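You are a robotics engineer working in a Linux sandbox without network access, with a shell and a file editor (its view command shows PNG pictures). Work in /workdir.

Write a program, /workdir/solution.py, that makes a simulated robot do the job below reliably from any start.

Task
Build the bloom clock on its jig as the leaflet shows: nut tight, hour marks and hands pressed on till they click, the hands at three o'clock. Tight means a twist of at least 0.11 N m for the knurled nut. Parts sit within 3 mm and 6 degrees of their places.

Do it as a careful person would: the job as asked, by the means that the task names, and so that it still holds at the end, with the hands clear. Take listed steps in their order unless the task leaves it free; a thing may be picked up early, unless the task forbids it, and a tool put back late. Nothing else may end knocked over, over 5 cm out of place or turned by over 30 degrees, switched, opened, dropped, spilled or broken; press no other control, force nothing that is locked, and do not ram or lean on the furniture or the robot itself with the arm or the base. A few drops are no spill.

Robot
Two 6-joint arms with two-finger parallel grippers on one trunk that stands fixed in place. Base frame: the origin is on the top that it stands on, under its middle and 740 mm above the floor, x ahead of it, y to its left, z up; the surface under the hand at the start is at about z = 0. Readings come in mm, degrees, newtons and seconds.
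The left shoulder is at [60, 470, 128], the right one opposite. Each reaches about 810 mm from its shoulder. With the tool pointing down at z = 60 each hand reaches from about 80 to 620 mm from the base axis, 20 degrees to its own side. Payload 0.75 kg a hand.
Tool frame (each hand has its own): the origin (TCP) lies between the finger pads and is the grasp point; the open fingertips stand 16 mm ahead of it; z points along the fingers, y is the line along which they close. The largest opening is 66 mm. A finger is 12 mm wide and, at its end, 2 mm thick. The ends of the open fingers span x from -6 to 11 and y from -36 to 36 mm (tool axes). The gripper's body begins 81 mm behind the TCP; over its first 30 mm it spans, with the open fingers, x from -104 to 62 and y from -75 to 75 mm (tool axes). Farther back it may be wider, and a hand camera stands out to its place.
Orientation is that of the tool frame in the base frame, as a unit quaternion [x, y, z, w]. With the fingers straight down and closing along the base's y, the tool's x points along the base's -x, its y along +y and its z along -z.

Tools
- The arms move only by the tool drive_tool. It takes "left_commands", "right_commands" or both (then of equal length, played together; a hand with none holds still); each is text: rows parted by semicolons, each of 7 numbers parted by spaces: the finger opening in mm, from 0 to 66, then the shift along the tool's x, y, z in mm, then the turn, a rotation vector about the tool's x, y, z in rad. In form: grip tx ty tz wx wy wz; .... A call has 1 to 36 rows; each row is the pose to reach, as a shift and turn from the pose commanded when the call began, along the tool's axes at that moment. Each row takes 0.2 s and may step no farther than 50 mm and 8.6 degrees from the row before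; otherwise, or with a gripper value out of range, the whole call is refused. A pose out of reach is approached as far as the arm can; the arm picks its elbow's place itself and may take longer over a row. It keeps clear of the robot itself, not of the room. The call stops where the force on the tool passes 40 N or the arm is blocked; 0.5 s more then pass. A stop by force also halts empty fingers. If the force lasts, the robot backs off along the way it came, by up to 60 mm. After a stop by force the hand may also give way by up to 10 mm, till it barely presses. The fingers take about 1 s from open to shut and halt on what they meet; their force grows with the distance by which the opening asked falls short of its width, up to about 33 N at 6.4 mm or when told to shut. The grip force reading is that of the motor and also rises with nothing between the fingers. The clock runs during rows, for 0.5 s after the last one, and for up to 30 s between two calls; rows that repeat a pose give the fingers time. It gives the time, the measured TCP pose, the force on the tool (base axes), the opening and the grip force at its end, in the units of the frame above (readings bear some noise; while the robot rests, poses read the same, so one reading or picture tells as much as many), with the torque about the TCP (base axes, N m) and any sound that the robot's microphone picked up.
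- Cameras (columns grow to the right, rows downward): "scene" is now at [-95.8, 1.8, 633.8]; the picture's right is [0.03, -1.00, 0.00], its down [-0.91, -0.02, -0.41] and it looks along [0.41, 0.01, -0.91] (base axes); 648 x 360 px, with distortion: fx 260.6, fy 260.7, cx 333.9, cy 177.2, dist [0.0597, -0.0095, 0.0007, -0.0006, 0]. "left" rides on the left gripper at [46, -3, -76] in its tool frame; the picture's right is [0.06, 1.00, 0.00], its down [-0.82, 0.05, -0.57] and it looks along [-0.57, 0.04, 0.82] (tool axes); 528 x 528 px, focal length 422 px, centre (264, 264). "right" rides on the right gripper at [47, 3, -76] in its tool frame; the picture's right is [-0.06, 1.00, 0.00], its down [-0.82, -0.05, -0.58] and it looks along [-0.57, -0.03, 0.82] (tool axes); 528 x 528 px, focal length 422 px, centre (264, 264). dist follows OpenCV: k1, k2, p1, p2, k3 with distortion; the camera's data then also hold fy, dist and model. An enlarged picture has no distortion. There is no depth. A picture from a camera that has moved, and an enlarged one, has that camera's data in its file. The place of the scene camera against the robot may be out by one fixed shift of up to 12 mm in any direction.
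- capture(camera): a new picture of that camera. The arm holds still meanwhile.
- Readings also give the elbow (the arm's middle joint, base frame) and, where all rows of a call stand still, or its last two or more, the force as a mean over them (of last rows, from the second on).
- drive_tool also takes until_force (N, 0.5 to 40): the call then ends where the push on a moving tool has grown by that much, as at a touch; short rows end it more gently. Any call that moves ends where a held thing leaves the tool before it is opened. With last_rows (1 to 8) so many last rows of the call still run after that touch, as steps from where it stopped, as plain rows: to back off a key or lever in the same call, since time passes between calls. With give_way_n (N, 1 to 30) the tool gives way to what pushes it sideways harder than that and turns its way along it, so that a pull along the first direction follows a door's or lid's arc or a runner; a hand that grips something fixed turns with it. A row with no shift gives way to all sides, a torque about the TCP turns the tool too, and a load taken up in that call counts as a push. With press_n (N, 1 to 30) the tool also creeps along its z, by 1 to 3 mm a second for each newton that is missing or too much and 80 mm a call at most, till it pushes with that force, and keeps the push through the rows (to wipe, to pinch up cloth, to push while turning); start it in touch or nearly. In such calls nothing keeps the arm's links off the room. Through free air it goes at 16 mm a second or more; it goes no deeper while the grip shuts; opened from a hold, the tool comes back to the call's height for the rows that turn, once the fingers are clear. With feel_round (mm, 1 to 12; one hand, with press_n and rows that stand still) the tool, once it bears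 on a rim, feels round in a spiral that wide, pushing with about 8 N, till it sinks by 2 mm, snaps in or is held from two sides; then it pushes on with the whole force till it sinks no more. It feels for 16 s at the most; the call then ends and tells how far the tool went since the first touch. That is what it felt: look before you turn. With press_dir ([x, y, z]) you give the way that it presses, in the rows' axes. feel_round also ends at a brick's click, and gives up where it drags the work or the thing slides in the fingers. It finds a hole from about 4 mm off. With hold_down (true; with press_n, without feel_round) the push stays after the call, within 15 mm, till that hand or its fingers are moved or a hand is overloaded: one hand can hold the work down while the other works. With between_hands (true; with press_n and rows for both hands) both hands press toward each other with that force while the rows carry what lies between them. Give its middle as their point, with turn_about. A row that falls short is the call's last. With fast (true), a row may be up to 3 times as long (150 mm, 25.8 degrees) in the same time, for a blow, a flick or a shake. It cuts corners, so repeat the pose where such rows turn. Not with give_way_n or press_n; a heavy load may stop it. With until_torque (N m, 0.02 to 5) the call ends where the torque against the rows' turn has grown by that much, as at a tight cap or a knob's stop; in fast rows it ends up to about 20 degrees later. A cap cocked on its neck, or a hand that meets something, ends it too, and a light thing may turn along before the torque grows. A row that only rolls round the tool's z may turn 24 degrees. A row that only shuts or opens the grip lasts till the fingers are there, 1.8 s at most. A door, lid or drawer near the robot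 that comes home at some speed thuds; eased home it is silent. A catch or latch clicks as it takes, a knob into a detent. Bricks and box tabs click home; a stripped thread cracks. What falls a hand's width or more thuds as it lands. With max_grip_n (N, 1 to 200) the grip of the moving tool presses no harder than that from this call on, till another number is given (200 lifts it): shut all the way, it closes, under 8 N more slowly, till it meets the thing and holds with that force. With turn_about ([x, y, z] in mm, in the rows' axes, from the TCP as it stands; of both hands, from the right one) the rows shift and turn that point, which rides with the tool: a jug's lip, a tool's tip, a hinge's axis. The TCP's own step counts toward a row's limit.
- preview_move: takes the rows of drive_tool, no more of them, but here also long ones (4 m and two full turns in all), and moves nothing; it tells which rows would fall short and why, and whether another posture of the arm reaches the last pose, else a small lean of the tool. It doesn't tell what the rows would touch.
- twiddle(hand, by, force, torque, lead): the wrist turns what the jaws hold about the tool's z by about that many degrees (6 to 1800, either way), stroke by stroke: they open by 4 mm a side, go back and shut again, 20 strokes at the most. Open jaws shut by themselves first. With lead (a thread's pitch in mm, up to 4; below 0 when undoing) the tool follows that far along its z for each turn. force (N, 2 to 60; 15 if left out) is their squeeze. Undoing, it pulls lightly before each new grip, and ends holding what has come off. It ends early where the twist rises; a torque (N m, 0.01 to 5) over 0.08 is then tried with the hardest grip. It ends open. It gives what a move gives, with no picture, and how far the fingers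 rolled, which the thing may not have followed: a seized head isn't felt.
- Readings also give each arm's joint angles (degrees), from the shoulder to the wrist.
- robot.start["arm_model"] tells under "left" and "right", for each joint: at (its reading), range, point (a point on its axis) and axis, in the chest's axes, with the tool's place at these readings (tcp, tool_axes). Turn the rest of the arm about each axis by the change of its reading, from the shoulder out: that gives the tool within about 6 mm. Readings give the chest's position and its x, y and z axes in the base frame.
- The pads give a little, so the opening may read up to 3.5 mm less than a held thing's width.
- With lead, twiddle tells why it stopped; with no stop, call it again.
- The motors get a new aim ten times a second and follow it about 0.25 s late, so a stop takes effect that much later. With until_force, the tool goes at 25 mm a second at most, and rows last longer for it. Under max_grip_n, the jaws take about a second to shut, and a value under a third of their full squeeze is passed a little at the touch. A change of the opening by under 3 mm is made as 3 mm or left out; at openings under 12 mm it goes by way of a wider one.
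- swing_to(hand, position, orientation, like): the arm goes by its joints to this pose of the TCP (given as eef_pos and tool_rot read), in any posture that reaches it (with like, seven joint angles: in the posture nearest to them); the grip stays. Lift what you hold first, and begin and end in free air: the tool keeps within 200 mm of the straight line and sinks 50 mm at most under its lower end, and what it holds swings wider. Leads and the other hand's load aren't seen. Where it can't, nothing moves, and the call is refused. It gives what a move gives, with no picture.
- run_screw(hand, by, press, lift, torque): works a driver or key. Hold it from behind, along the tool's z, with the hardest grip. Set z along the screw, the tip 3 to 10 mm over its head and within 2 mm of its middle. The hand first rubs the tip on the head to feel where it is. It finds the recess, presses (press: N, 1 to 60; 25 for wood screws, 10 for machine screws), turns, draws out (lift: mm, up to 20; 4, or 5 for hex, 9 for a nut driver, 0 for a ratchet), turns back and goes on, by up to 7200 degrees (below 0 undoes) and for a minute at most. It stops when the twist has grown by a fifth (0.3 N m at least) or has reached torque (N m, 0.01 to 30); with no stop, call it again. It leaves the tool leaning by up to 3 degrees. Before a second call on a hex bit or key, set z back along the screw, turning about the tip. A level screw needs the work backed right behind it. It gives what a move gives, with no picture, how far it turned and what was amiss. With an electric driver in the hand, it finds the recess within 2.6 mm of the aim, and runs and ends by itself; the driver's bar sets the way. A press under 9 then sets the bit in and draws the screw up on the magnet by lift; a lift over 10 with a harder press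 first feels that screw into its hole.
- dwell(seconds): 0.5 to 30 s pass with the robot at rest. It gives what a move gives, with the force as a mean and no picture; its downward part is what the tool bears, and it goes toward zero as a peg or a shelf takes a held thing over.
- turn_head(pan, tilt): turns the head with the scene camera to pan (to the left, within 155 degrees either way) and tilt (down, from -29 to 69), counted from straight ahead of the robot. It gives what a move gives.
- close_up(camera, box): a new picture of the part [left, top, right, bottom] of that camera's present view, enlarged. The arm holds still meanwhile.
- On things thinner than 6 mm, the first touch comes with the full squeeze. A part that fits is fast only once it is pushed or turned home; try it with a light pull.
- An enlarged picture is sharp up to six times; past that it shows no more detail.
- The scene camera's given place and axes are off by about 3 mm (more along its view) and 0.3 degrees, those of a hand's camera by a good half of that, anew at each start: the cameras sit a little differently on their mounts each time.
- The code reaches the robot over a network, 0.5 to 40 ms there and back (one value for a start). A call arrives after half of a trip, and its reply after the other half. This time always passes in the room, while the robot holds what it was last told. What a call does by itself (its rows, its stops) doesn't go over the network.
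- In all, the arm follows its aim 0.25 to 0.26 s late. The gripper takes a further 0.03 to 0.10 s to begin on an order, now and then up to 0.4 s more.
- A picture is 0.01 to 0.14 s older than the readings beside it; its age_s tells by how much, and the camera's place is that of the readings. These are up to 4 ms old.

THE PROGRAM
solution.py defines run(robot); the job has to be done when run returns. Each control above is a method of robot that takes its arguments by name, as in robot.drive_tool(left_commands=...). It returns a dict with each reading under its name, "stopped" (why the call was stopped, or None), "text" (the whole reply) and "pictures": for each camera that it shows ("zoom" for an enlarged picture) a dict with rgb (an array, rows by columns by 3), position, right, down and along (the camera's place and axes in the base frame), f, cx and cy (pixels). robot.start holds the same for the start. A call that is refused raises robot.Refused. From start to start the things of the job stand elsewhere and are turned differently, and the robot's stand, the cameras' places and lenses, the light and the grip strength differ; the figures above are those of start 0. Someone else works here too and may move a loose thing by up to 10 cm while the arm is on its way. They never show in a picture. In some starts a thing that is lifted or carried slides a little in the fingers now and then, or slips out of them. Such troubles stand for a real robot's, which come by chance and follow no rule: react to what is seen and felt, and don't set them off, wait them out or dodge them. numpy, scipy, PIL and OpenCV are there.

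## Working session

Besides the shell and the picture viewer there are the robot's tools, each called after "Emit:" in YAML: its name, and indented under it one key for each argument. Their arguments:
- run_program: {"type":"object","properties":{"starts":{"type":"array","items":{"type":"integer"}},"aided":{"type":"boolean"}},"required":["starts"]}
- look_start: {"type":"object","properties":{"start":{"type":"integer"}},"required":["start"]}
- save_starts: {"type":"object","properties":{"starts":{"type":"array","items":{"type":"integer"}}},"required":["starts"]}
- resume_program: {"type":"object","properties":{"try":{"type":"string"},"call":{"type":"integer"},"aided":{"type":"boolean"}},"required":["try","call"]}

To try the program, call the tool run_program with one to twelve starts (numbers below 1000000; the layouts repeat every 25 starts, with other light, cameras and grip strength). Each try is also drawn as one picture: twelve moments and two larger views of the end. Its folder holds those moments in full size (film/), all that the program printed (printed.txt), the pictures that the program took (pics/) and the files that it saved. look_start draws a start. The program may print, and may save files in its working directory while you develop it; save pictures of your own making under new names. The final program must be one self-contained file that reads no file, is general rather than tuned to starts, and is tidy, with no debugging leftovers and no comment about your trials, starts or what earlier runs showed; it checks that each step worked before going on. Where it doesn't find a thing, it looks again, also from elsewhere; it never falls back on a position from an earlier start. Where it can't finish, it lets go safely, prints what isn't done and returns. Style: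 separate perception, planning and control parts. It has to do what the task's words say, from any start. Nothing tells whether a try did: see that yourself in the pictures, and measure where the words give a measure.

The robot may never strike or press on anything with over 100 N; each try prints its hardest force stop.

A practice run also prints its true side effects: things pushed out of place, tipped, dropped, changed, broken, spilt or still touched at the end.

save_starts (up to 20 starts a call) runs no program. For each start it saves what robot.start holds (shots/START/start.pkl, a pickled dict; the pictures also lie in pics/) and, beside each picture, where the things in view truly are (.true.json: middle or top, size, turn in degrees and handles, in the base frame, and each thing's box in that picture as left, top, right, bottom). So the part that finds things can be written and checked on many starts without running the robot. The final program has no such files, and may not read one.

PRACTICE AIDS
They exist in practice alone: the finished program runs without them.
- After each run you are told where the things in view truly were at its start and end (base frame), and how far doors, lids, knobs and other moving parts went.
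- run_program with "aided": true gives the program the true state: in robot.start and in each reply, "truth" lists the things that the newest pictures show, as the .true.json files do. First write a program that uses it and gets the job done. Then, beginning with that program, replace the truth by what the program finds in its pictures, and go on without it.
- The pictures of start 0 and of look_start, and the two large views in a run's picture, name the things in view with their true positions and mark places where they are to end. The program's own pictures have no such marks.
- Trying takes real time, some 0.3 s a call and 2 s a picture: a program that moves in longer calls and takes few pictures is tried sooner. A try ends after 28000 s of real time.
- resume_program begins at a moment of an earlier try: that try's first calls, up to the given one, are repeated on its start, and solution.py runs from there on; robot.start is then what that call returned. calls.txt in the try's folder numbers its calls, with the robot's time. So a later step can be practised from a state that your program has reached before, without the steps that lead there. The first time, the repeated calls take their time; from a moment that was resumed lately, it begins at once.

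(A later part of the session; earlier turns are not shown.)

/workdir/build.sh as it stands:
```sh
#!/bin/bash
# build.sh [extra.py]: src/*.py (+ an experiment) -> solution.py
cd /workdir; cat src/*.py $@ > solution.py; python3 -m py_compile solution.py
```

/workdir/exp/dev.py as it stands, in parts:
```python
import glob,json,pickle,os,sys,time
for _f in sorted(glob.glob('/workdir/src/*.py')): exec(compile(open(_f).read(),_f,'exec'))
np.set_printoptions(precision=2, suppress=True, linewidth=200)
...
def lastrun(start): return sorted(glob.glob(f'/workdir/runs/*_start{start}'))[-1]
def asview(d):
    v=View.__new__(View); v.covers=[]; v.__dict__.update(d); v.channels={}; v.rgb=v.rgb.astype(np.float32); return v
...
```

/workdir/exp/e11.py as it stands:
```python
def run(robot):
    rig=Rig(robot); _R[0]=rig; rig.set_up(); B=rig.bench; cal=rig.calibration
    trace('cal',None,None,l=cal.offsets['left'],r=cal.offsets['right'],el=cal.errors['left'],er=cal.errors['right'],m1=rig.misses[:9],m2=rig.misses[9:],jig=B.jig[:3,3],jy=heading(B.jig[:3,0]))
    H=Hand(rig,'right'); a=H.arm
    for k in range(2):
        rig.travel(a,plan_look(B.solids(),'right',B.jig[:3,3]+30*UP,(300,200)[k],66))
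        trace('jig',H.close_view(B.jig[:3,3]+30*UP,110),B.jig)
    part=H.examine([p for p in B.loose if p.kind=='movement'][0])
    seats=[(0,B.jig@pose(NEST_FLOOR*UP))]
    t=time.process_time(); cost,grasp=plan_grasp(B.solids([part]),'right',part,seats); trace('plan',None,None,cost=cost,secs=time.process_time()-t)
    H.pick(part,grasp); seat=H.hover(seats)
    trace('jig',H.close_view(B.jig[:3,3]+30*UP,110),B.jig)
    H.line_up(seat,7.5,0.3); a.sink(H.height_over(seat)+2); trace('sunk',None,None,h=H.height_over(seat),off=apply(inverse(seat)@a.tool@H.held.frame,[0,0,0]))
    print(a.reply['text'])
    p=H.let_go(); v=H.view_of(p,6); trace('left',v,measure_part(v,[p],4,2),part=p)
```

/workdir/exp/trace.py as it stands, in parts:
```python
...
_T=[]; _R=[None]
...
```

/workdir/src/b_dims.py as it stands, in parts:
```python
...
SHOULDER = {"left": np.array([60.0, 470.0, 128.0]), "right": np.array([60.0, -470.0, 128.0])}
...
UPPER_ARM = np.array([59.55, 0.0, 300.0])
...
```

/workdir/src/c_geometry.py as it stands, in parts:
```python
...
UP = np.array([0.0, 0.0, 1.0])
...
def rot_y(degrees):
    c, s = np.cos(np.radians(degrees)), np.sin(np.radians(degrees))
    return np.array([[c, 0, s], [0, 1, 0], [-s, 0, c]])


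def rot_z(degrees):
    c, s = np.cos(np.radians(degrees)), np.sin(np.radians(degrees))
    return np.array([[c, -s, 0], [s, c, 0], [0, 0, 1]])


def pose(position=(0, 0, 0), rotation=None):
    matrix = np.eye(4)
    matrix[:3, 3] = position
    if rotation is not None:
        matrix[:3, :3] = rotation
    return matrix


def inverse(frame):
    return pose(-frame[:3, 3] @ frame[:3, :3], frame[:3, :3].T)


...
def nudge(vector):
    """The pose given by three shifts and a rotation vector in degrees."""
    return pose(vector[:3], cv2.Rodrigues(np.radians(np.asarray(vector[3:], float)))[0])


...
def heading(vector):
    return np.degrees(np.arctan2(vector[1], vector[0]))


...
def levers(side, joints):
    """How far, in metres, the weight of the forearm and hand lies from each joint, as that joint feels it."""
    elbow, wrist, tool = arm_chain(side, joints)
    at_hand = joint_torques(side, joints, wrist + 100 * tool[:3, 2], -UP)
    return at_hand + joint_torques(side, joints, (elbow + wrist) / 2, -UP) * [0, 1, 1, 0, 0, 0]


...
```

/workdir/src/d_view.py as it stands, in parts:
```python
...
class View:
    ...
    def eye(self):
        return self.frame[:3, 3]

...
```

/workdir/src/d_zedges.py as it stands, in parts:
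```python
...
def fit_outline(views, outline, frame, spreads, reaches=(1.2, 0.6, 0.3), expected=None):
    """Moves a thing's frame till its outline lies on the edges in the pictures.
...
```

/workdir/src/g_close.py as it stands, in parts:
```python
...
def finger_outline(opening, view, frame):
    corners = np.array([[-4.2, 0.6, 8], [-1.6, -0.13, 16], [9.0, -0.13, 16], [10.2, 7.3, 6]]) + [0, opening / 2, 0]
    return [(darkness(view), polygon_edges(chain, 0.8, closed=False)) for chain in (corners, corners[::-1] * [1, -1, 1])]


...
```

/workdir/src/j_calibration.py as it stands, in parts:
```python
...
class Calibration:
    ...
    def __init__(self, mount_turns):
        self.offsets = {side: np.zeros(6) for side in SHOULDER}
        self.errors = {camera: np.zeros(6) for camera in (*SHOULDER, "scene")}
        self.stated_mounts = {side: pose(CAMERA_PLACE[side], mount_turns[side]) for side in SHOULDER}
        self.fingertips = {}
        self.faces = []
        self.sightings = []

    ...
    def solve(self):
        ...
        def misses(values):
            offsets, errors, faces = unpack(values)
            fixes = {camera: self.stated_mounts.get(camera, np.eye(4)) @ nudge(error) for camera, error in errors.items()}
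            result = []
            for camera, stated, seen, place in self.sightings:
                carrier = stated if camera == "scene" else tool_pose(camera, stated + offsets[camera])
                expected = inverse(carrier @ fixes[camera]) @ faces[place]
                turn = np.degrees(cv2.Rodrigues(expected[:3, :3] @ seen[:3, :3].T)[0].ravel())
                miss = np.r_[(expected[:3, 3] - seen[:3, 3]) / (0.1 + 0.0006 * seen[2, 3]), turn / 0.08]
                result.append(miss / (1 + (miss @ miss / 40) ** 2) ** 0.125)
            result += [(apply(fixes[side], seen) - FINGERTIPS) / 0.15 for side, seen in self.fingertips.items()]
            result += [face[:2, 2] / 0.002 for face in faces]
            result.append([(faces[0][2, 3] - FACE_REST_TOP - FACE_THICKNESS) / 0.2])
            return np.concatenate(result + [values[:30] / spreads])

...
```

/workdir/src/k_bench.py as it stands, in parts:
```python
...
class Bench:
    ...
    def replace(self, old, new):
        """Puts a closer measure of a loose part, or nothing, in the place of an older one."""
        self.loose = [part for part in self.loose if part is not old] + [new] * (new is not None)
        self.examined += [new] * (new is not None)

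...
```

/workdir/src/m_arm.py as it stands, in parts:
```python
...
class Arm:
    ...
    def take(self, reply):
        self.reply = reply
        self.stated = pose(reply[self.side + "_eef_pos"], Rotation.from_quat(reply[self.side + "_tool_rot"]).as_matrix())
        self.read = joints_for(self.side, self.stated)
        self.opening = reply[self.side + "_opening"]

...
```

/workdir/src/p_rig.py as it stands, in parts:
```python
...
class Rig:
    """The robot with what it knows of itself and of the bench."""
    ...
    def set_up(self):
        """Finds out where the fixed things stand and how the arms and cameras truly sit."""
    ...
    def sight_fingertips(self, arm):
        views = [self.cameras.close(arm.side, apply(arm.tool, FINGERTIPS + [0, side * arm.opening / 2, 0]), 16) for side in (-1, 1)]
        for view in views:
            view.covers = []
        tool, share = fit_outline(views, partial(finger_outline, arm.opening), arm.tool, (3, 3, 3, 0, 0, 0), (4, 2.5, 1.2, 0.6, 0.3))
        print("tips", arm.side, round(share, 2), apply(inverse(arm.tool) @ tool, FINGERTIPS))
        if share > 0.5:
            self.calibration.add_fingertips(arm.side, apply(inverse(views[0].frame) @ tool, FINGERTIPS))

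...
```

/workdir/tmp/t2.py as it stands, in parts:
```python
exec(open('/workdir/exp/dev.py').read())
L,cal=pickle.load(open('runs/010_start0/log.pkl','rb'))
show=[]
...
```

```bash
cd /workdir; python3 - <<'EOF'
def sub(f,a,b,n=1):
    f='/workdir/'+f; s=open(f).read(); assert a in s,(f,a); open(f,'w').write(s.replace(a,b,n))
sub('src/g_close.py','for chain in (corners, corners[::-1] * [1, -1, 1])]','for chain in (corners[::-1], corners * [1, -1, 1])]')
sub('exp/e11.py','B.jig[:3,3]+30*UP,(300,200)','B.jig[:3,3]+52*UP,(300,200)')
sub('exp/e11.py','rig=Rig(robot); _R[0]=rig; rig.set_up(); B','rig,stage=begin(robot)\n    if not stage: rig.set_up(); checkpoint("setup")\n    B')
EOF
mkdir -p ckpt; cat >> exp/trace.py <<'EOF'
class _Proxy:
    def __init__(s,robot): s._r=robot; s.start=robot.start; s.Refused=robot.Refused; s.calls=0; s.last_time=0; s.timed_call=0
    def __getattr__(s,name):
        f=getattr(s._r,name)
        def call(*a,**k):
            s.calls+=1; r=f(*a,**k)
            if 'time' in r: s.last_time=r['time']; s.timed_call=s.calls
            return r
        return call
def _plain(x):
    if isinstance(x,tuple) and hasattr(x,'_fields'): return ('@'+type(x).__name__,[_plain(v) for v in x],id(x))
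    if isinstance(x,list): return [_plain(v) for v in x]
    if isinstance(x,dict): return {k:_plain(v) for k,v in x.items()}
    return x
def _fancy(x,memo):
    if isinstance(x,tuple) and x and isinstance(x[0],str) and x[0][:1]=='@':
        if x[2] not in memo: memo[x[2]]=globals()[x[0][1:]](*[_fancy(v,memo) for v in x[1]])
        return memo[x[2]]
    if isinstance(x,list): return [_fancy(v,memo) for v in x]
    if isinstance(x,dict): return {k:_fancy(v,memo) for k,v in x.items()}
    return x
def _holders(rig): return dict(cal=rig.calibration,bench=rig.bench,cams=rig.cameras,rig=rig,**rig.arms,**getattr(rig,'extra',{}))
def checkpoint(name):
    rig=_R[0]; rob=rig.robot; ok=(np.ndarray,list,dict,tuple,float,int,str,bool,type(None))
    r=rob.dwell(seconds=0.5)
    state={k:{n:_plain(v) for n,v in o.__dict__.items() if isinstance(v,ok) and n not in('arms','extra')} for k,o in _holders(rig).items()}
    run=os.path.basename(os.getcwd())
    pickle.dump(dict(name=name,start=dict(rob.start),calls=rob.calls,time=r['time'],n=len(_T),state=state),open(f'/workdir/ckpt/{run}_{rob.calls}_{r["time"]:.1f}.pkl','wb'))
    open('trace.txt','a').write(f'== checkpoint {name} call {rob.calls} t={r["time"]:.1f}\n')
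def begin(robot,make=None):
    rob=_Proxy(robot); t=robot.start['time']; ck=None
    if t>1:
        s=os.getcwd().split('_')[-1]; s=[p for p in os.path.basename(os.getcwd()).split('_') if p.startswith('start')][0]
        fs=sorted(glob.glob(f'/workdir/ckpt/*_{s}_*.pkl'),key=lambda f:abs(float(f[:-4].split('_')[-1])-t))
        ck=pickle.load(open(fs[0],'rb')); rob.start=ck['start']; rob.calls=ck['calls']; _T.extend([0]*ck['n']); print('resumed',fs[0],t)
    rig=(make or Rig)(rob); _R[0]=rig
    if ck:
        memo={}
        for k,o in _holders(rig).items(): o.__dict__.update(_fancy(ck['state'].get(k,{}),memo))
        for a in rig.arms.values(): a.take(robot.start)
    return rig,ck and ck['name']
EOF
cat > tmp/t.py <<'EOF'
exec(open('/workdir/exp/dev.py').read())
for s in (0,1,3,4,6,8,9,11,12,15):
    L=pickle.load(open(lastrun(s).replace('018','016' if s<2 else '017')+'/log.pkl','rb')); o=[]
    for side in ('left','right'):
        T=[t for t in L['tips'] if t[0]==side]
        for pair in (T[:2],T[2:]):
            V=[asview(t[3]) for t in pair]
            for v in V: v.covers=[]; v.frame=L['cal']['stated_mounts'][side]
            f,sh=fit_outline(V,partial(finger_outline,pair[0][1]),np.eye(4),(3,3,3,0,0,0),(4,2.5,1.2,.6,.3)); o.append((f[:3,3],round(sh,2)))
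    print(s,*[f'{a} {b}' for a,b in o])
EOF
python3 tmp/t.py; ./build.sh exp/trace.py exp/e11.py; cat runs/018_start*/trace.txt
```

```text
0 [ 3.06 -1.13 -2.12] 0.94 [ 2.9  -1.12 -1.77] 0.94 [-0.16 -0.15  0.69] 0.95 [-0.35 -0.17  1.07] 0.92
1 [-2.9   0.18  4.66] 0.94 [-2.88  0.15  4.56] 0.91 [ 0.33  0.39 -1.2 ] 0.95 [ 0.34  0.44 -1.22] 0.94
3 [ 0.33 -0.28 -0.57] 0.79 [ 0.42 -0.29 -1.08] 0.79 [ 1.58  0.04 -0.87] 0.92 [ 1.72  0.06 -1.31] 0.92
4 [ 0.61  0.19 -1.14] 0.76 [ 0.75  0.2  -1.18] 0.78 [-0.62  0.1  -1.7 ] 0.92 [-0.62  0.09 -1.79] 0.91
6 [-1.59 -0.64  0.75] 0.77 [-1.76 -0.63  0.9 ] 0.85 [ 0.72 -0.2  -0.41] 0.74 [ 0.47 -0.21 -0.27] 0.82
8 [ 0.32  1.04 -1.05] 0.96 [ 0.34  1.05 -1.17] 0.91 [-0.46 -0.41 -0.92] 0.79 [-0.33 -0.39 -0.98] 0.83
9 [ 3.24  0.25 -0.49] 0.91 [ 3.08  0.24 -0.08] 0.92 [-2.36  0.25 -0.28] 0.95 [-2.56  0.23  0.16] 0.87
11 [ 0.81 -1.68 -1.29] 0.67 [ 1.49 -1.08 -3.11] 0.92 [ 0.69  1.75 -1.49] 0.95 [ 0.7   1.77 -1.57] 0.94
12 [-2.16  0.1  -0.05] 0.82 [-2.02  0.11 -0.45] 0.87 [-1.74  1.    1.24] 0.95 [-1.6   1.01  0.78] 0.87
15 [-0.39  0.72 -0.85] 0.74 [-0.43  0.71 -1.02] 0.83 [-0.8   0.33  1.44] 0.95 [-0.79  0.34  1.35] 0.91
  0 t=106 cal l=[ 1.73 -0.75  1.17 -2.35  0.8  -4.38] r=[ 0.45 -0.28 -0.57  2.2  -1.32 -0.82] el=[ 0.48  2.24  0.45 -0.2   0.17  0.05] er=[ 1.08  1.08 -3.02 -0.06 -0.02 -0.07] m1=[0.24 2.3  1.76 1.9  1.71 1.11 1.13 1.38 2.2 ] m2=[2.83 1.8  2.   1.61 2.01 2.03 1.58] jig=[309.37 -55.93   0.  ] jy=0.89
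  0 t=108 cal l=[-0.46 -0.3   0.14  0.51 -1.79  3.53] r=[-1.71 -0.31 -0.01  3.46  0.72  0.62] el=[ 0.19 -0.65  1.31 -0.16 -0.08 -0.02] er=[-0.2   1.45  0.42 -0.07 -0.    0.02] m1=[0.11 0.53 1.21 0.61 0.7  0.84 0.87 1.13 0.73] m2=[1.06 0.45 0.85 0.76 0.77 0.99 1.41 0.67] jig=[361.72 -61.65   0.  ] jy=-0.19
  0 t=108 cal l=[-1.91 -0.35 -0.33  3.01 -2.83 -1.86] r=[-2.32 -0.53 -0.1   3.78  1.91  1.05] el=[-0.33 -1.81  4.61 -0.01  0.05  0.03] er=[-0.44 -0.5  -1.51  0.17 -0.1  -0.04] m1=[0.46 0.88 1.34 1.69 1.82 1.97 1.7  2.16 1.67] m2=[0.73 1.84 1.6  1.36 1.83 1.37 1.75] jig=[314.3  -64.97   0.  ] jy=-0.65
```

```bash
cd /workdir; sed -i 's/if share > 0.5:/if share > 0.7:/; /print("tips"/d' src/p_rig.py; sed -i 's|FINGERTIPS) / 0.15 for|FINGERTIPS) / 0.2 for|' src/j_calibration.py; ./build.sh exp/trace.py exp/e11.py
```

```text
(no output)
```

Emit:
run_program:
  starts: [0,4]

```text
start 0: the program crashed; ended at 127 s after 91 calls; force stops 0; side effects: none; picture: runs/019_start0/film.png
truly, at the start (base frame, mm): clock movement middle [197.0, -165.0, 25.0], turned 7.0 degrees; rubber washer middle [353.0, -357.0, 23.0], turned -90.0 degrees; painted clock face middle [250.0, 177.0, 48.0], turned -124.0 degrees; knurled nut middle [252.0, -284.0, 5.0], turned -14.0 degrees; large hour mark middle [427.0, -141.0, 7.0], turned -92.0 degrees; small hour mark middle [233.0, -239.0, 7.0], turned -153.0 degrees; large hour mark middle [454.0, -228.0, 7.0], turned -1.0 degrees; small hour mark middle [317.0, -283.0, 14.0], turned -90.0 degrees; small hour mark middle [269.0, -338.0, 7.0], turned -66.0 degrees; large hour mark middle [494.0, -352.0, 7.0], turned 22.0 degrees; small hour mark middle [272.0, -184.0, 7.0], turned 124.0 degrees; small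 hour mark middle [353.0, -247.0, 14.0], turned -90.0 degrees; large hour mark middle [389.0, -319.0, 14.0], turned -90.0 degrees; small hour mark middle [353.0, -283.0, 14.0], turned -90.0 degrees; small hour mark middle [466.0, -282.0, 7.0], turned -144.0 degrees; hour hand middle [148.0, -296.0, 4.0], turned 35.0 degrees
truly, at the end (base frame, mm): clock movement middle [197.0, -165.0, 25.0], turned 7.0 degrees; painted clock face middle [250.0, 177.0, 48.0], turned -124.0 degrees; knurled nut middle [252.0, -284.0, 5.0], turned -14.0 degrees; large hour mark middle [427.0, -141.0, 7.0], turned -92.0 degrees; large hour mark middle [454.0, -228.0, 7.0], turned -1.0 degrees; small hour mark middle [269.0, -338.0, 7.0], turned -66.0 degrees; large hour mark middle [494.0, -352.0, 7.0], turned 22.0 degrees; small hour mark middle [272.0, -184.0, 7.0], turned 124.0 degrees; hour hand middle [148.0, -296.0, 4.0], turned 35.0 degrees; minute hand middle [218.0, -434.0, 4.0], turned -146.0 degrees; pin holder middle [353.0, -283.0, 13.0], turned -90.0 degrees; oak frame strip middle [312.0, 359.0, 11.0], turned 180.0 degrees; oak frame strip middle [308.0, 411.0, 11.0], turned -1.0 degrees; oak frame strip middle [312.0, 463.0, 11.0], turned -179.0 degrees; oak frame strip middle [308.0, 515.0, 11.0], turned 0.0 degrees; leaflet middle [601.0, -87.0, 133.0], turned -87.0 degrees
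Traceback (most recent call last):
  File "solution.py", line 1860, in run
    H.pick(part,grasp); seat=H.hover(seats)
    ~~~~~~^^^^^^^^^^^^
  File "solution.py", line 1731, in pick
    arm.settle(FINGERTIPS, apply(tool, FINGERTIPS), 0.45, tool[:3, 2], 0.7)
    ~~~~~~~~~~^^^^^^^^^^^^^^^^^^^^^^^^^^^^^^^^^^^^^^^^^^^^^^^^^^^^^^^^^^^^^
  File "solution.py", line 1805, in _slog
    t=self.reply['time']; ok=_settle(self,point,target,within,*a,**k); trace('settle',None,None,ok=ok,secs=self.reply['time']-t,miss=target-apply(self.tool,point)); return ok
                                                                       ~~~~~^^^^^^^^^^^^^^^^^^^^^^^^^^^^^^^^^^^^^^^^^^^^^^^^^^^^^^^^^^^^^^^^^^^^^^^^^^^^^^^^^^^^^^^
  File "solution.py", line 1792, in trace
    txt+=''.join(f' {k}={np.round(v,2) if not isinstance(v,str) else v}' for k,v in kw.items() if k!='part' and np.size(v)<13)
         ~~~~~~~^^^^^^^^^^^^^^^^^^^^^^^^^^^^^^^^^^^^^^^^^^^^^^^^^^^^^^^^^^^^^^^^^^^^^^^^^^^^^^^^^^^^^^^^^^^^^^^^^^^^^^^^^^^^^^
  File "solution.py", line 1792, in <genexpr>
    txt+=''.join(f' {k}={np.round(v,2) if not isinstance(v,str) else v}' for k,v in kw.items() if k!='part' and np.size(v)<13)
                         ~~~~~~~~^^^^^
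numpy._core._exceptions._UFuncOutputCastingError: Cannot cast ufunc 'multiply' output from dtype('float64') to dtype('bool') with casting rule 'same_kind'

start 4: the program crashed; ended at 131 s after 94 calls; force stops 0; side effects: none; picture: runs/019_start4/film.png
truly, at the start (base frame, mm): clock movement middle [434.0, -3.0, 25.0], turned -58.0 degrees; rubber washer middle [392.0, -377.0, 23.0], turned -99.0 degrees; painted clock face middle [362.0, 171.0, 48.0], turned -94.0 degrees; knurled nut middle [188.0, -179.0, 5.0], turned -18.0 degrees; large hour mark middle [417.0, -175.0, 7.0], turned -107.0 degrees; small hour mark middle [233.0, -129.0, 7.0], turned -157.0 degrees; small hour mark middle [313.0, -171.0, 6.0], turned 9.0 degrees; large hour mark middle [444.0, -274.0, 14.0], turned -99.0 degrees; small hour mark middle [273.0, -236.0, 7.0], turned 1.0 degrees; small hour mark middle [362.0, -334.0, 14.0], turned -99.0 degrees; large hour mark middle [438.0, -309.0, 14.0], turned -99.0 degrees; small hour mark middle [186.0, -116.0, 7.0], turned 118.0 degrees; small hour mark middle [408.0, -268.0, 14.0], turned -99.0 degrees; large hour mark middle [433.0, -345.0, 14.0], turned -99.0 degrees; small hour mark middle [301.0, -294.0, 7.0], turned -27.0 degrees; small hour mark middle [185.0, -218.0, 7.0], turned 64.0 degrees
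truly, at the end (base frame, mm): clock movement middle [434.0, -3.0, 25.0], turned -58.0 degrees; rubber washer middle [392.0, -377.0, 23.0], turned -99.0 degrees; painted clock face middle [362.0, 171.0, 48.0], turned -94.0 degrees; knurled nut middle [188.0, -179.0, 5.0], turned -18.0 degrees; large hour mark middle [417.0, -175.0, 7.0], turned -107.0 degrees; small hour mark middle [233.0, -129.0, 7.0], turned -157.0 degrees; small hour mark middle [313.0, -171.0, 6.0], turned 9.0 degrees; large hour mark middle [444.0, -274.0, 14.0], turned -99.0 degrees; small hour mark middle [273.0, -236.0, 7.0], turned 1.0 degrees; small hour mark middle [362.0, -334.0, 14.0], turned -99.0 degrees; large hour mark middle [438.0, -309.0, 14.0], turned -99.0 degrees; small hour mark middle [186.0, -116.0, 7.0], turned 118.0 degrees; small hour mark middle [408.0, -268.0, 14.0], turned -99.0 degrees; large hour mark middle [433.0, -345.0, 14.0], turned -99.0 degrees; small hour mark middle [301.0, -294.0, 7.0], turned -27.0 degrees; small hour mark middle [185.0, -218.0, 7.0], turned 64.0 degrees
Traceback (most recent call last):
  File "solution.py", line 1860, in run
    H.pick(part,grasp); seat=H.hover(seats)
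    ~~~~~~^^^^^^^^^^^^
  File "solution.py", line 1731, in pick
    arm.settle(FINGERTIPS, apply(tool, FINGERTIPS), 0.45, tool[:3, 2], 0.7)
    ~~~~~~~~~~^^^^^^^^^^^^^^^^^^^^^^^^^^^^^^^^^^^^^^^^^^^^^^^^^^^^^^^^^^^^^
  File "solution.py", line 1805, in _slog
    t=self.reply['time']; ok=_settle(self,point,target,within,*a,**k); trace('settle',None,None,ok=ok,secs=self.reply['time']-t,miss=target-apply(self.tool,point)); return ok
                                                                       ~~~~~^^^^^^^^^^^^^^^^^^^^^^^^^^^^^^^^^^^^^^^^^^^^^^^^^^^^^^^^^^^^^^^^^^^^^^^^^^^^^^^^^^^^^^^
  File "solution.py", line 1792, in trace
    txt+=''.join(f' {k}={np.round(v,2) if not isinstance(v,str) else v}' for k,v in kw.items() if k!='part' and np.size(v)<13)
         ~~~~~~~^^^^^^^^^^^^^^^^^^^^^^^^^^^^^^^^^^^^^^^^^^^^^^^^^^^^^^^^^^^^^^^^^^^^^^^^^^^^^^^^^^^^^^^^^^^^^^^^^^^^^^^^^^^^^^
  File "solution.py", line 1792, in <genexpr>
    txt+=''.join(f' {k}={np.round(v,2) if not isinstance(v,str) else v}' for k,v in kw.items() if k!='part' and np.size(v)<13)
                         ~~~~~~~~^^^^^
numpy._core._exceptions._UFuncOutputCastingError: Cannot cast ufunc 'multiply' output from dtype('float64') to dtype('bool') with casting rule 'same_kind'
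```

```bash
cd /workdir; cat runs/019_start*/trace.txt; tail -22 runs/019_start0/drive.txt
```

```text
== checkpoint setup call 77 t=109.0
  0 t=106 cal l=[ 1.96 -0.85  0.96 -2.3   0.87 -4.03] r=[ 0.25 -0.61 -0.25  2.12 -1.43 -0.95] el=[ 0.39  1.28  2.85 -0.24  0.29  0.14] er=[ 0.51  0.22 -1.25 -0.07  0.03 -0.06] m1=[0.25 1.57 2.93 3.11 1.73 2.58 1.71 1.61 2.86] m2=[2.09 1.9  1.94 1.69 2.18 1.72 1.59] jig=[311.04 -56.53   0.  ] jy=0.73
  1 t=112 jig
  2 t=114 jig
  3 t=117 examine movement [ 201.18 -163.38    0.52] tilt 0.0 ([(0.69, 'mo', 0), (0.7, 'mo', 0), (0.69, 'mo', 0), (0.69, 'mo', 0)], 0.92) d=[-2.2   1.13  0.52] [0.   0.   2.72]
  4 t=117 plan cost=0.0 secs=0.05
  5 t=119 hover movement [ 201.08 -162.74    0.13] tilt 0.0 ([(0.64, 'mo', 0)], 0.96) d=[-0.09  0.64 -0.39] [ 0.    0.   -0.23]
== checkpoint setup call 79 t=112.2
  0 t=110 cal l=[-1.76 -0.37 -0.1   3.02 -2.85 -1.71] r=[-2.16 -0.64 -0.19  3.81  1.89  1.24] el=[-0.07 -0.19  2.02  0.06  0.05 -0.01] er=[-0.1  -1.13  0.79  0.21 -0.06 -0.02] m1=[0.44 1.09 2.54 1.88 2.38 1.86 2.58 2.53 1.12] m2=[1.12 1.02 0.87 1.6  1.58 1.35 0.79 0.91] jig=[313.14 -61.85   0.  ] jy=-0.75
  1 t=115 jig
  2 t=118 jig
  3 t=120 examine movement [439.39  -6.1    2.19] tilt 0.0 ([(0.8, 'mo', 0), (0.8, 'mo', 0), (0.79, 'mo', 0), (0.79, 'mo', 0)], 0.61) d=[7.19 7.5  2.19] [0.   0.   1.75]
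  4 t=120 plan cost=2.86 secs=0.28
  5 t=122 hover movement [439.21  -6.28   2.33] tilt 0.0 ([(0.64, 'mo', 0)], 0.84) d=[-0.18 -0.17  0.13] [ 0.    0.   -0.43]
44.0 l n=29 [147.2  244.68 258.91] q=[-99.5 -22.2 115.2  38.3  97.3  25.1] F=[ 2.5 -0.6 -2.2] op=65.9 gf=0.1  
48.5 l n=18 [248.31 204.58 193.44] q=[-59.1 -23.4 124.8   9.5  50.5 139.1] F=[ 0.3 -2.2  3.5] op=65.9 gf=0.1  
53.1 l n=18 [331.71 464.79 252.59] q=[ 24.5 -14.3 108.8 -36.3  97.2 159. ] F=[-3.6 -1.2 -3.7] op=65.9 gf=0.0  
59.0 l n=25 [299.49 376.4  301.09] q=[-21.4 -17.8  94.4   0.1 103.3 -21.5] F=[ 0.7 -0.2  0.2] op=65.9 gf=0.0  
63.2 r n=17 [203.3  15.  225.7] q=[66.3 14.2 76.2 19.9 69.  20.1] F=[2.  3.1 1.9] op=65.9 gf=0.1  
70.2 r n=29 [293.03  87.82 149.95] q=[  60.2   25.3   83.2   43.4   33.3 -171.1] F=[ 1.6  1.3 -0.7] op=65.9 gf=0.0  
74.2 r n=13 [408.15 -74.99 251.67] q=[  36.6   20.4   65.6   34.2   77.2 -118.5] F=[9.  5.6 3.8] op=65.9 gf=0.1  
78.0 r n=12 [254.56 -78.27 304.9 ] q=[  65.8  -14.1  104.2   -7.6   40.2 -102.9] F=[4.4 8.5 6.2] op=65.9 gf=0.1  
86.6 r n=33 [ 283.25 -250.59  329.49] q=[ 13.7  -5.8  95.7  57.2 107.6   1.2] F=[-2.2 -0.4 -2.9] op=65.9 gf=0.1  
90.6 r n=12 [198.09 -20.36 183.93] q=[ 57.4   2.1 115.5  73.7  41.    4.4] F=[3.4 3.9 1.4] op=65.9 gf=0.2  
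97.7 r n=28 [348.09   3.84 183.06] q=[ 45.4  17.5  93.9  66.6  44.2 168.4] F=[-6.1 -4.7 -2.6] op=65.9 gf=0.0  
106.3 r n=33 [ 300.23 -375.68  299.78] q=[ 21.4 -17.7  94.6  -0.  103.   21.6] F=[ 2.5  0.5 -0.5] op=65.9 gf=0.0  
112.2 r n=13 [ 267.92 -129.27  246.18] q=[58.6  8.  76.4  0.  95.7 -1.1] F=[-0.2 -0.5 -1.3] op=65.9 gf=0.1  
114.2 r n=7 [291.1  -91.82 156.95] q=[58.6 17.2 80.5  0.  82.2 -1.5] F=[2.5 4.1 2.2] op=65.9 gf=0.1  
116.6 r n=9 [ 176.25 -211.99  104.31] q=[ 67.  -18.  134.5  -2.4  48.8   8.2] F=[4.6 8.1 2.7] op=65.9 gf=0.1  
118.9 r n=7 [ 202.12 -160.73   64.51] q=[ 65.2   4.9 116.7   0.3  58.4  -2.8] F=[-1.1 -1.1 -2.6] op=19.5 gf=0.1  
121.1 r n=8 [ 203.09 -158.17   39.97] q=[ 65.4   7.9 118.2  -0.   53.7  -2.1] F=[2.  7.  1.5] op=19.5 gf=0.0  
122.2 r n=3 [ 202.38 -158.84   37.29] q=[ 65.4   8.5 118.1  -0.   54.   -2.1] F=[-1.2 -0.3 -1.7] op=19.5 gf=0.0  
123.4 r n=3 [ 202.31 -158.92   36.9 ] q=[ 65.3   8.5 118.1   0.2  54.   -2.3] F=[-2.3 -3.2 -1.7] op=19.5 gf=0.0  
124.5 r n=3 [ 202.41 -158.82   36.9 ] q=[ 65.3   8.5 118.1   0.2  54.   -2.3] F=[-0.5  1.3  0.1] op=19.5 gf=0.0  
125.6 r n=3 [ 202.41 -158.92   36.8 ] q=[ 65.3   8.5 118.1   0.2  53.9  -2.4] F=[-1.8 -0.2 -1.3] op=19.5 gf=0.1  
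126.7 r n=3 [ 202.33 -159.4    36.48] q=[ 65.2   8.6 118.1   0.3  54.1  -2.5] F=[-2.7 -1.8 -0.2] op=19.5 gf=0.1  
```

```bash
cd /workdir; sed -i 's/np.round(v,2) if not isinstance(v,str) else v/np.round(np.array(v,float),2) if not isinstance(v,str) else v/' exp/trace.py; cat exp/fitcal2.py | head -70; python3 -c "
import pickle,numpy as np
for s in (0,3,4,6):
    d=pickle.load(open(f'/workdir/shots/{s}/start.pkl','rb')); print(s,d['chest position'],d['chest axes'])
    if s==0:
        print(d.keys()); print(d['arm_model']['right'])
"
```

```text
exec(open('/workdir/exp/dev.py').read())
LOGS={s:pickle.load(open(lastrun(s)+'/log.pkl','rb')) for s in (0,1,3,4,6,8,9,11,12,15)}
def fit(s,side,extra,n,prior=3.,verbose=False):
    C=LOGS[s]['cal']; S=[x for x in C['sightings'] if x[0]==side]; face=C['faces'][0]; M=C['stated_mounts'][side]
    lv=[levers(side,x[1]) for x in S]
    def res(v):
        F=face@nudge(np.r_[v[12:14],0,0,0,v[14]]); m=M@nudge(v[6:12]); r=[]
        for (c,q,seen,_),l in zip(S,lv):
            T=extra(q+v[:6],l,v[15:],side); e=inverse(T@m)@F
            r+=[(e[:3,3]-seen[:3,3])/(0.1+0.0006*seen[2,3]),turn_vector(e[:3,:3]@seen[:3,:3].T)/.08]
        return np.r_[np.concatenate(r),v[:6]/2.5,v[6:12]/[1.6,1.6,3,.25,.25,.25],v[12:15]/2,v[15:]/prior]
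    f=least_squares(res,np.r_[C['offsets'][side],C['errors'][side],np.zeros(3+n)],method='lm',max_nfev=6*(16+n))
    r=f.fun[:6*len(S)].reshape(-1,6)
    if verbose: print(np.c_[[x[1] for x in S],r].round(1))
    return np.sqrt((r**2).mean()),f.x
def levers(side,q,cx=0.):
    e,w,T=arm_chain(side,q); up=SHOULDER[side]+rot_z(q[0])@rot_y(q[1])@[20.7,0,226.5]
    f=lambda p,m:joint_torques(side,q,p,-UP*9.81*m)
    return f(up,.8)*[0,1,0,0,0,0]+(f(e+(w-e)*.35,.79)+f(e+(w-e)*.84,.32))*[0,1,1,0,0,0]+f(apply(T,[cx,0,-95]),1.1)
0 [0.0, 0.1, 127.9] [[1.0, -0.0002, 0.0], [0.0002, 1.0, 0.0], [0.0, 0.0, 1.0]]
dict_keys(['stopped', 'text', 'time', 'left_eef_pos', 'left_tool_rot', 'left_wrist_force', 'left_ft_torque', 'left_opening', 'left_grasp_force', 'left_joint angles', 'left_elbow', 'right_eef_pos', 'right_tool_rot', 'right_wrist_force', 'right_ft_torque', 'right_opening', 'right_grasp_force', 'right_joint angles', 'right_elbow', 'chest position', 'chest axes', 'head pan, tilt', 'pictures', 'arm_model'])
{'at': [14.47, -13.93, 0.0, 95.04, -0.13, 99.33, 14.38], 'range': [[-175.0, 175.0], [-104.0, 70.0], [0.0, 0.0], [2.0, 178.0], [-175.0, 175.0], [-105.0, 126.0], [-175.0, 175.0]], 'point': [[60.0, -470.0, -48.0], [60.0, -470.0, 0.0], [60.0, -470.0, 0.0], [46.0, -473.6, 305.5], [237.4, -424.2, 336.4], [333.0, -399.6, 351.9], [332.3, -400.0, 247.2]], 'axis': [[0.0, 0.0, 1.0], [-0.2498, 0.9683, 0.0], [0.0, 0.0, 0.0], [-0.2498, 0.9683, 0.0], [0.9567, 0.2468, 0.1545], [-0.2495, 0.9684, -0.0022], [-0.0069, -0.0041, -1.0]], 'slides': [False, False, False, False, False, False, False], 'tcp': [331.7, -400.4, 152.2], 'tool_axes': [[-1.0, -0.0004, 0.0061], [-0.0004, 1.0, -0.0041], [-0.0061, -0.0041, -1.0]]}
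3 [-0.0, -0.1, 128.0] [[1.0, 0.0, 0.0], [0.0, 1.0, 0.0], [0.0, 0.0, 1.0]]
4 [-0.0, 0.1, 127.9] [[1.0, -0.0002, 0.0], [0.0002, 1.0, 0.0], [0.0, 0.0, 1.0]]
6 [0.0, 0.1, 128.0] [[1.0, -0.0002, 0.0], [0.0002, 1.0, 0.0], [0.0, 0.0, 1.0]]
```

```bash
cd /workdir; cat > exp/fitcal3.py <<'EOF'
exec(open('/workdir/exp/dev.py').read())
SS=(0,1,3,4,6,8,9,11,12,15)
LOGS={s:pickle.load(open(f"/workdir/runs/{'016' if s<2 else '017'}_start{s}/log.pkl",'rb'))['cal'] for s in SS}
TRUE={s:[t for t in json.load(open(f'/workdir/shots/{s}/pics/000_scene.true.json'))['things'] if 'face' in t['name']][0] for s in SS}
def chain(side,q,base=np.zeros(6),L=np.zeros(4)):
    w=rot_z(q[0]); e=w@rot_y(q[1])@(UPPER_ARM+[L[0],0,L[1]]); f=w@rot_y(q[1]+q[2]); wr=e+(300+L[2])*f[:,2]; t=f@rot_z(q[3])@rot_y(q[4])@rot_z(q[5])
    return pose(SHOULDER[side])@nudge(base)@pose(wr+(200+L[3])*t[:,2],t)
R=np.radians
MODELS={'none':(0,1,lambda s,q,l,v:chain(s,q)),
 'base':(5,np.r_[3,3,3,.5,.5],lambda s,q,l,v:chain(s,q,np.r_[v,0])),
 'links':(3,3,lambda s,q,l,v:chain(s,q,L=np.r_[0,v[0],v[1],v[2]])),
 'gain':(6,2,lambda s,q,l,v:chain(s,q+v*R(q-[0,0,100,0,75,0]))),
 'flex':(4,5,lambda s,q,l,v:chain(s,q+np.r_[0,v,0]*(l-[0,.6,.45,0,0,0]))),
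 'sin':(12,1,lambda s,q,l,v:chain(s,q+v[:6]*np.sin(R(q))+v[6:]*np.cos(R(q)))),
 'sin2':(12,.5,lambda s,q,l,v:chain(s,q+v[:6]*np.sin(2*R(q))+v[6:]*np.cos(2*R(q)))),
}
def fit(s,side,name,verbose=False):
    n,prior,extra=MODELS[name]
    C=LOGS[s]; S=[x for x in C['sightings'] if x[0]==side and x[1][1]>-30]; face=C['faces'][0]; M=C['stated_mounts'][side]
    face=pose([*face[:2,3],51],rot_z(heading(face[:3,0]))); lv=[levers(side,x[1]) for x in S]
    def res(v):
        F=face@nudge(np.r_[v[12:14],0,0,0,v[14]]); m=M@nudge(v[6:12]); r=[]
        for (c,q,seen,_),l in zip(S,lv):
            e=inverse(extra(side,q+v[:6],l,v[15:])@m)@F
            r+=[(e[:3,3]-seen[:3,3])/(0.1+0.0006*seen[2,3]),np.degrees(cv2.Rodrigues(e[:3,:3]@seen[:3,:3].T)[0].ravel())/.08]
        return np.r_[np.concatenate(r),v[:6]/2.5,v[6:12]/[1.6,1.6,2,.25,.25,.25],(F[:2,3]-TRUE[s]['centre'][:2])/PIN,v[14]/2,v[15:]/prior]
    f=least_squares(res,np.r_[C['offsets'][side],C['errors'][side],np.zeros(3+n)],method='lm',max_nfev=5*(16+n))
    r=f.fun[:6*len(S)].reshape(-1,6)
    if verbose: print(np.c_[[x[1] for x in S],r].round(1))
    return np.sqrt((r**2).sum()/(r.size-13-n*.8)),f.x,f.fun[6*len(S)+12:6*len(S)+14]*PIN
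PIN=50
if __name__=='__main__':
  for name in MODELS:
    o=[fit(s,side,name) for side in ('left','right') for s in SS]
    print(name,np.array([x[0] for x in o]).round(1),'mean',np.mean([x[0] for x in o]).round(2)); E=np.array([x[2] for x in o]); P=np.array([x[1][15:] for x in o])
    print('    face err L',E[:10].mean(0),E[:10].std(0),'R',E[10:].mean(0),E[10:].std(0),'par',P.mean(0),P.std(0))
EOF
python3 exp/fitcal3.py
```

```text
none [1.7 1.  1.5 3.6 3.6 2.4 1.6 1.5 0.7 0.7 1.3 0.7 0.9 1.4 1.4 1.1 1.2 0.7 0.7 0.7] mean 1.41
    face err L [ 2.59 -0.1 ] [7.45 2.18] R [0.22 2.05] [5.79 4.55] par [] []
base [0.6 0.7 0.7 0.8 1.3 0.9 0.8 1.  0.6 0.5 0.5 0.7 0.6 1.  0.8 0.7 1.  0.6 0.5 0.5] mean 0.74
    face err L [2.07 1.23] [6.44 2.12] R [0.33 1.48] [5.18 3.6 ] par [-0.   -0.01 -0.54  0.04  0.14] [0.02 0.01 0.78 0.19 0.3 ]
links [1.5 1.  1.4 3.4 3.1 2.4 1.3 1.5 0.7 0.5 1.3 0.7 0.9 1.4 1.4 1.1 1.2 0.7 0.7 0.7] mean 1.34
    face err L [1.66 0.81] [6.55 2.26] R [0.2  1.84] [5.7  4.39] par [-0.84 -0.1   0.2 ] [1.86 0.56 1.09]
gain [1.1 1.  1.2 2.4 2.  2.3 1.1 1.3 0.4 0.6 1.3 0.6 0.8 1.4 1.  1.1 1.1 0.7 0.7 0.6] mean 1.13
    face err L [1.89 0.63] [6.88 2.1 ] R [0.45 2.19] [5.6 4.8] par [-0.01 -0.09 -0.02 -0.08 -0.01  0.  ] [0.05 0.33 0.13 0.17 0.07 0.02]
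flex [0.9 0.9 1.  2.1 1.7 2.3 0.8 1.1 0.5 0.7 1.3 0.6 0.7 1.4 0.9 1.1 1.2 0.7 0.7 0.5] mean 1.05
    face err L [1.68 0.91] [6.65 2.12] R [0.27 2.15] [5.63 4.8 ] par [0.02 0.08 1.15 0.49] [0.17 0.76 2.59 1.7 ]
sin [1.2 0.8 1.  2.3 2.  2.2 1.1 1.1 0.4 0.5 1.3 0.6 0.7 1.3 1.  1.  1.1 0.8 0.7 0.5] mean 1.09
    face err L [1.89 0.92] [6.73 2.05] R [0.43 2.15] [5.85 4.71] par [-0.03 -0.05 -0.08 -0.1  -0.03  0.02  0.06 -0.01  0.02 -0.02 -0.01 -0.  ] [0.18 0.3  0.24 0.23 0.33 0.07 0.19 0.37 0.11 0.2  0.09 0.05]
sin2 [1.2 0.6 1.1 2.3 2.1 2.3 1.1 1.1 0.4 0.5 1.3 0.6 0.8 1.3 1.1 1.  1.1 0.8 0.7 0.5] mean 1.11
    face err L [1.74 0.78] [6.74 2.08] R [0.33 2.17] [5.66 4.81] par [-0.01 -0.03  0.   -0.07 -0.02  0.02  0.    0.06  0.01  0.01  0.01 -0.06] [0.08 0.19 0.05 0.16 0.05 0.08 0.05 0.31 0.08 0.07 0.1  0.24]
```

```bash
cd /workdir; cat > tmp/t.py <<'EOF'
__name__='x'
exec(open('/workdir/exp/fitcal3.py').read())
PIN=.3
MODELS['base']=(5,np.r_[5,5,5,1,1],MODELS['base'][2])
MODELS['bf']=(9,np.r_[5,5,5,1,1,5,5,5,5],lambda s,q,l,v:chain(s,q+np.r_[0,v[5:],0]*(l-[0,.6,.45,0,0,0]),np.r_[v[:5],0]))
MODELS['bl']=(8,np.r_[5,5,5,1,1,3,3,3],lambda s,q,l,v:chain(s,q,np.r_[v[:5],0],np.r_[0,v[5:]]))
MODELS['bg']=(11,np.r_[5,5,5,1,1,np.ones(6)],lambda s,q,l,v:chain(s,q+v[5:]*R(q-[0,0,100,0,75,0]),np.r_[v[:5],0]))
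for s in SS:
    a,b=fit(s,'left','base'),fit(s,'right','base'); print(s,round(a[0],1),a[1][15:],a[1][:2],' | ',round(b[0],1),b[1][15:],b[1][:2])
for name in ('base','bf','bl','bg'):
    o=[fit(s,side,name) for side in ('left','right') for s in SS]; P=np.array([x[1][15:] for x in o])
    print(name,np.array([x[0] for x in o]).round(1),'mean',np.mean([x[0] for x in o]).round(2),'\n   ',P.mean(0),P.std(0))
fit(6,'right','base',True)
EOF
python3 tmp/t.py
```

```text
0 0.6 [ 2.15 -1.18  0.6  -0.23 -0.14] [ 1.68 -0.29]  |  0.5 [-1.47 -5.43 -2.12  0.15  0.5 ] [ 0.09 -0.33]
1 0.7 [-2.37  3.01 -0.4   0.01  0.18] [-0.55 -0.  ]  |  0.7 [-0.28  0.76 -0.5  -0.1   0.07] [ 0.57 -0.24]
3 0.7 [-2.03  1.86 -0.19  0.1   0.28] [-0.68 -0.4 ]  |  0.6 [-0.31 -1.83 -0.89  0.28 -0.05] [-1.3  -0.09]
4 0.8 [-4.95  3.42 -1.04  0.16  0.72] [-1.93 -0.63]  |  1.0 [-0.77 -2.36 -0.22  0.28  0.45] [-1.53 -0.33]
6 1.3 [-1.83 -0.05 -1.96  0.4   0.52] [-2.44 -0.38]  |  0.8 [-0.32 -1.75 -0.65  0.45 -0.3 ] [-2.02  0.15]
8 0.9 [ 4.23 -2.84 -1.   -0.23  0.49] [ 1.86 -0.46]  |  0.7 [ 1.28  3.97 -0.21 -0.21 -0.44] [1.14 0.32]
9 0.8 [-0.35 -0.88 -0.97  0.04  0.26] [-0.17 -0.15]  |  1.0 [-1.86 -4.17 -0.62 -0.19 -0.23] [0.54 0.16]
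11 1.0 [-4.03  3.06 -1.12  0.04  0.34] [-1.66 -0.34]  |  0.6 [-1.32 -0.21 -0.7  -0.08 -0.22] [1.65 0.27]
12 0.6 [ 4.72 -3.69  0.55 -0.04 -0.05] [ 0.44 -0.1 ]  |  0.5 [ 0.23 -0.49 -0.97  0.07  0.26] [-0.83 -0.11]
15 0.5 [ 0.14 -0.52  1.54  0.    0.04] [ 0.   -0.26]  |  0.5 [-1.17 -1.94 -0.37 -0.14  0.18] [ 0.78 -0.02]
base [0.6 0.7 0.7 0.8 1.3 0.9 0.8 1.  0.6 0.5 0.5 0.7 0.6 1.  0.8 0.7 1.  0.6 0.5 0.5] mean 0.74 
    [-0.52 -0.56 -0.56  0.04  0.14] [2.29 2.56 0.81 0.2  0.31]
bf [0.7 0.7 0.7 0.8 0.9 0.8 0.5 0.9 0.6 0.5 0.5 0.6 0.6 1.  0.8 0.6 1.  0.6 0.5 0.5] mean 0.69 
    [-0.48 -0.5  -0.53  0.03  0.14  0.05  0.06  0.27  0.03] [2.31 2.48 0.8  0.19 0.3  0.15 0.69 0.67 1.04]
bl [0.6 0.7 0.8 0.8 1.2 1.  0.8 1.  0.6 0.5 0.5 0.7 0.6 1.  0.8 0.7 1.  0.6 0.5 0.5] mean 0.74 
    [-0.5  -0.44 -0.34  0.04  0.14 -0.21 -0.05  0.13] [2.28 2.5  0.78 0.2  0.31 0.7  0.36 1.  ]
bg [0.7 0.7 0.7 0.5 1.  0.8 0.6 0.9 0.4 0.5 0.5 0.6 0.6 1.  0.7 0.7 1.  0.6 0.5 0.5] mean 0.68 
    [-0.4  -0.56 -0.64  0.05  0.13  0.    0.04  0.01 -0.02  0.    0.  ] [2.28 2.41 0.76 0.2  0.31 0.05 0.08 0.05 0.04 0.05 0.01]
[[  61.1   12.3   86.3   -0.7   50.     0.4    0.6   -0.1   -0.4   -0.4    0.6    0.5]
 [  34.    21.7   57.4   31.6   64.  -162.3    1.2    1.     0.2   -0.7    0.5    0.9]
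 [  56.6   -5.9   94.8  -14.2   39.5 -101.3   -1.     0.5    0.8   -0.6   -0.2   -0.6]
 [  75.5   -3.7   60.9  -25.6  100.1  -27.9   -2.5    0.2    1.    -0.    -1.    -0.3]
 [  77.4    9.9  104.2  -74.8   38.3  -10.8    1.6   -1.4   -0.6    0.6    0.3   -0.9]
 [  10.    -0.6   89.    53.   101.     6.1   -0.4    0.4    0.6   -0.4   -0.3    0.2]
 [  44.2  -11.8  116.6   56.2   46.    19.7    0.7   -0.8    0.1    0.1    0.7   -0.4]
 [  41.6   31.9   57.4   43.9   78.2   32.     0.     0.6    0.5   -0.    -1.    -0.3]
 [  71.5   35.3   60.2  -22.1   55.8   33.8   -1.     0.7   -0.3   -0.    -0.6   -0.2]
 [  41.7  -16.7   84.5   34.7   79.4   60.7    2.1   -1.2    0.6    0.9    1.2    0.7]
 [  62.2   26.4   79.8   21.5   25.7   78.1   -0.3   -0.5   -0.4    0.6   -0.5    0.9]
 [  70.7   -5.1   93.7    3.1   39.9  101.7   -0.2   -0.1   -0.1    0.1    0.6   -0.6]
 [  76.    34.4   67.1  -41.6   35.9  162.    -0.6    0.5   -0.7   -0.6   -0.9   -0.1]]
```

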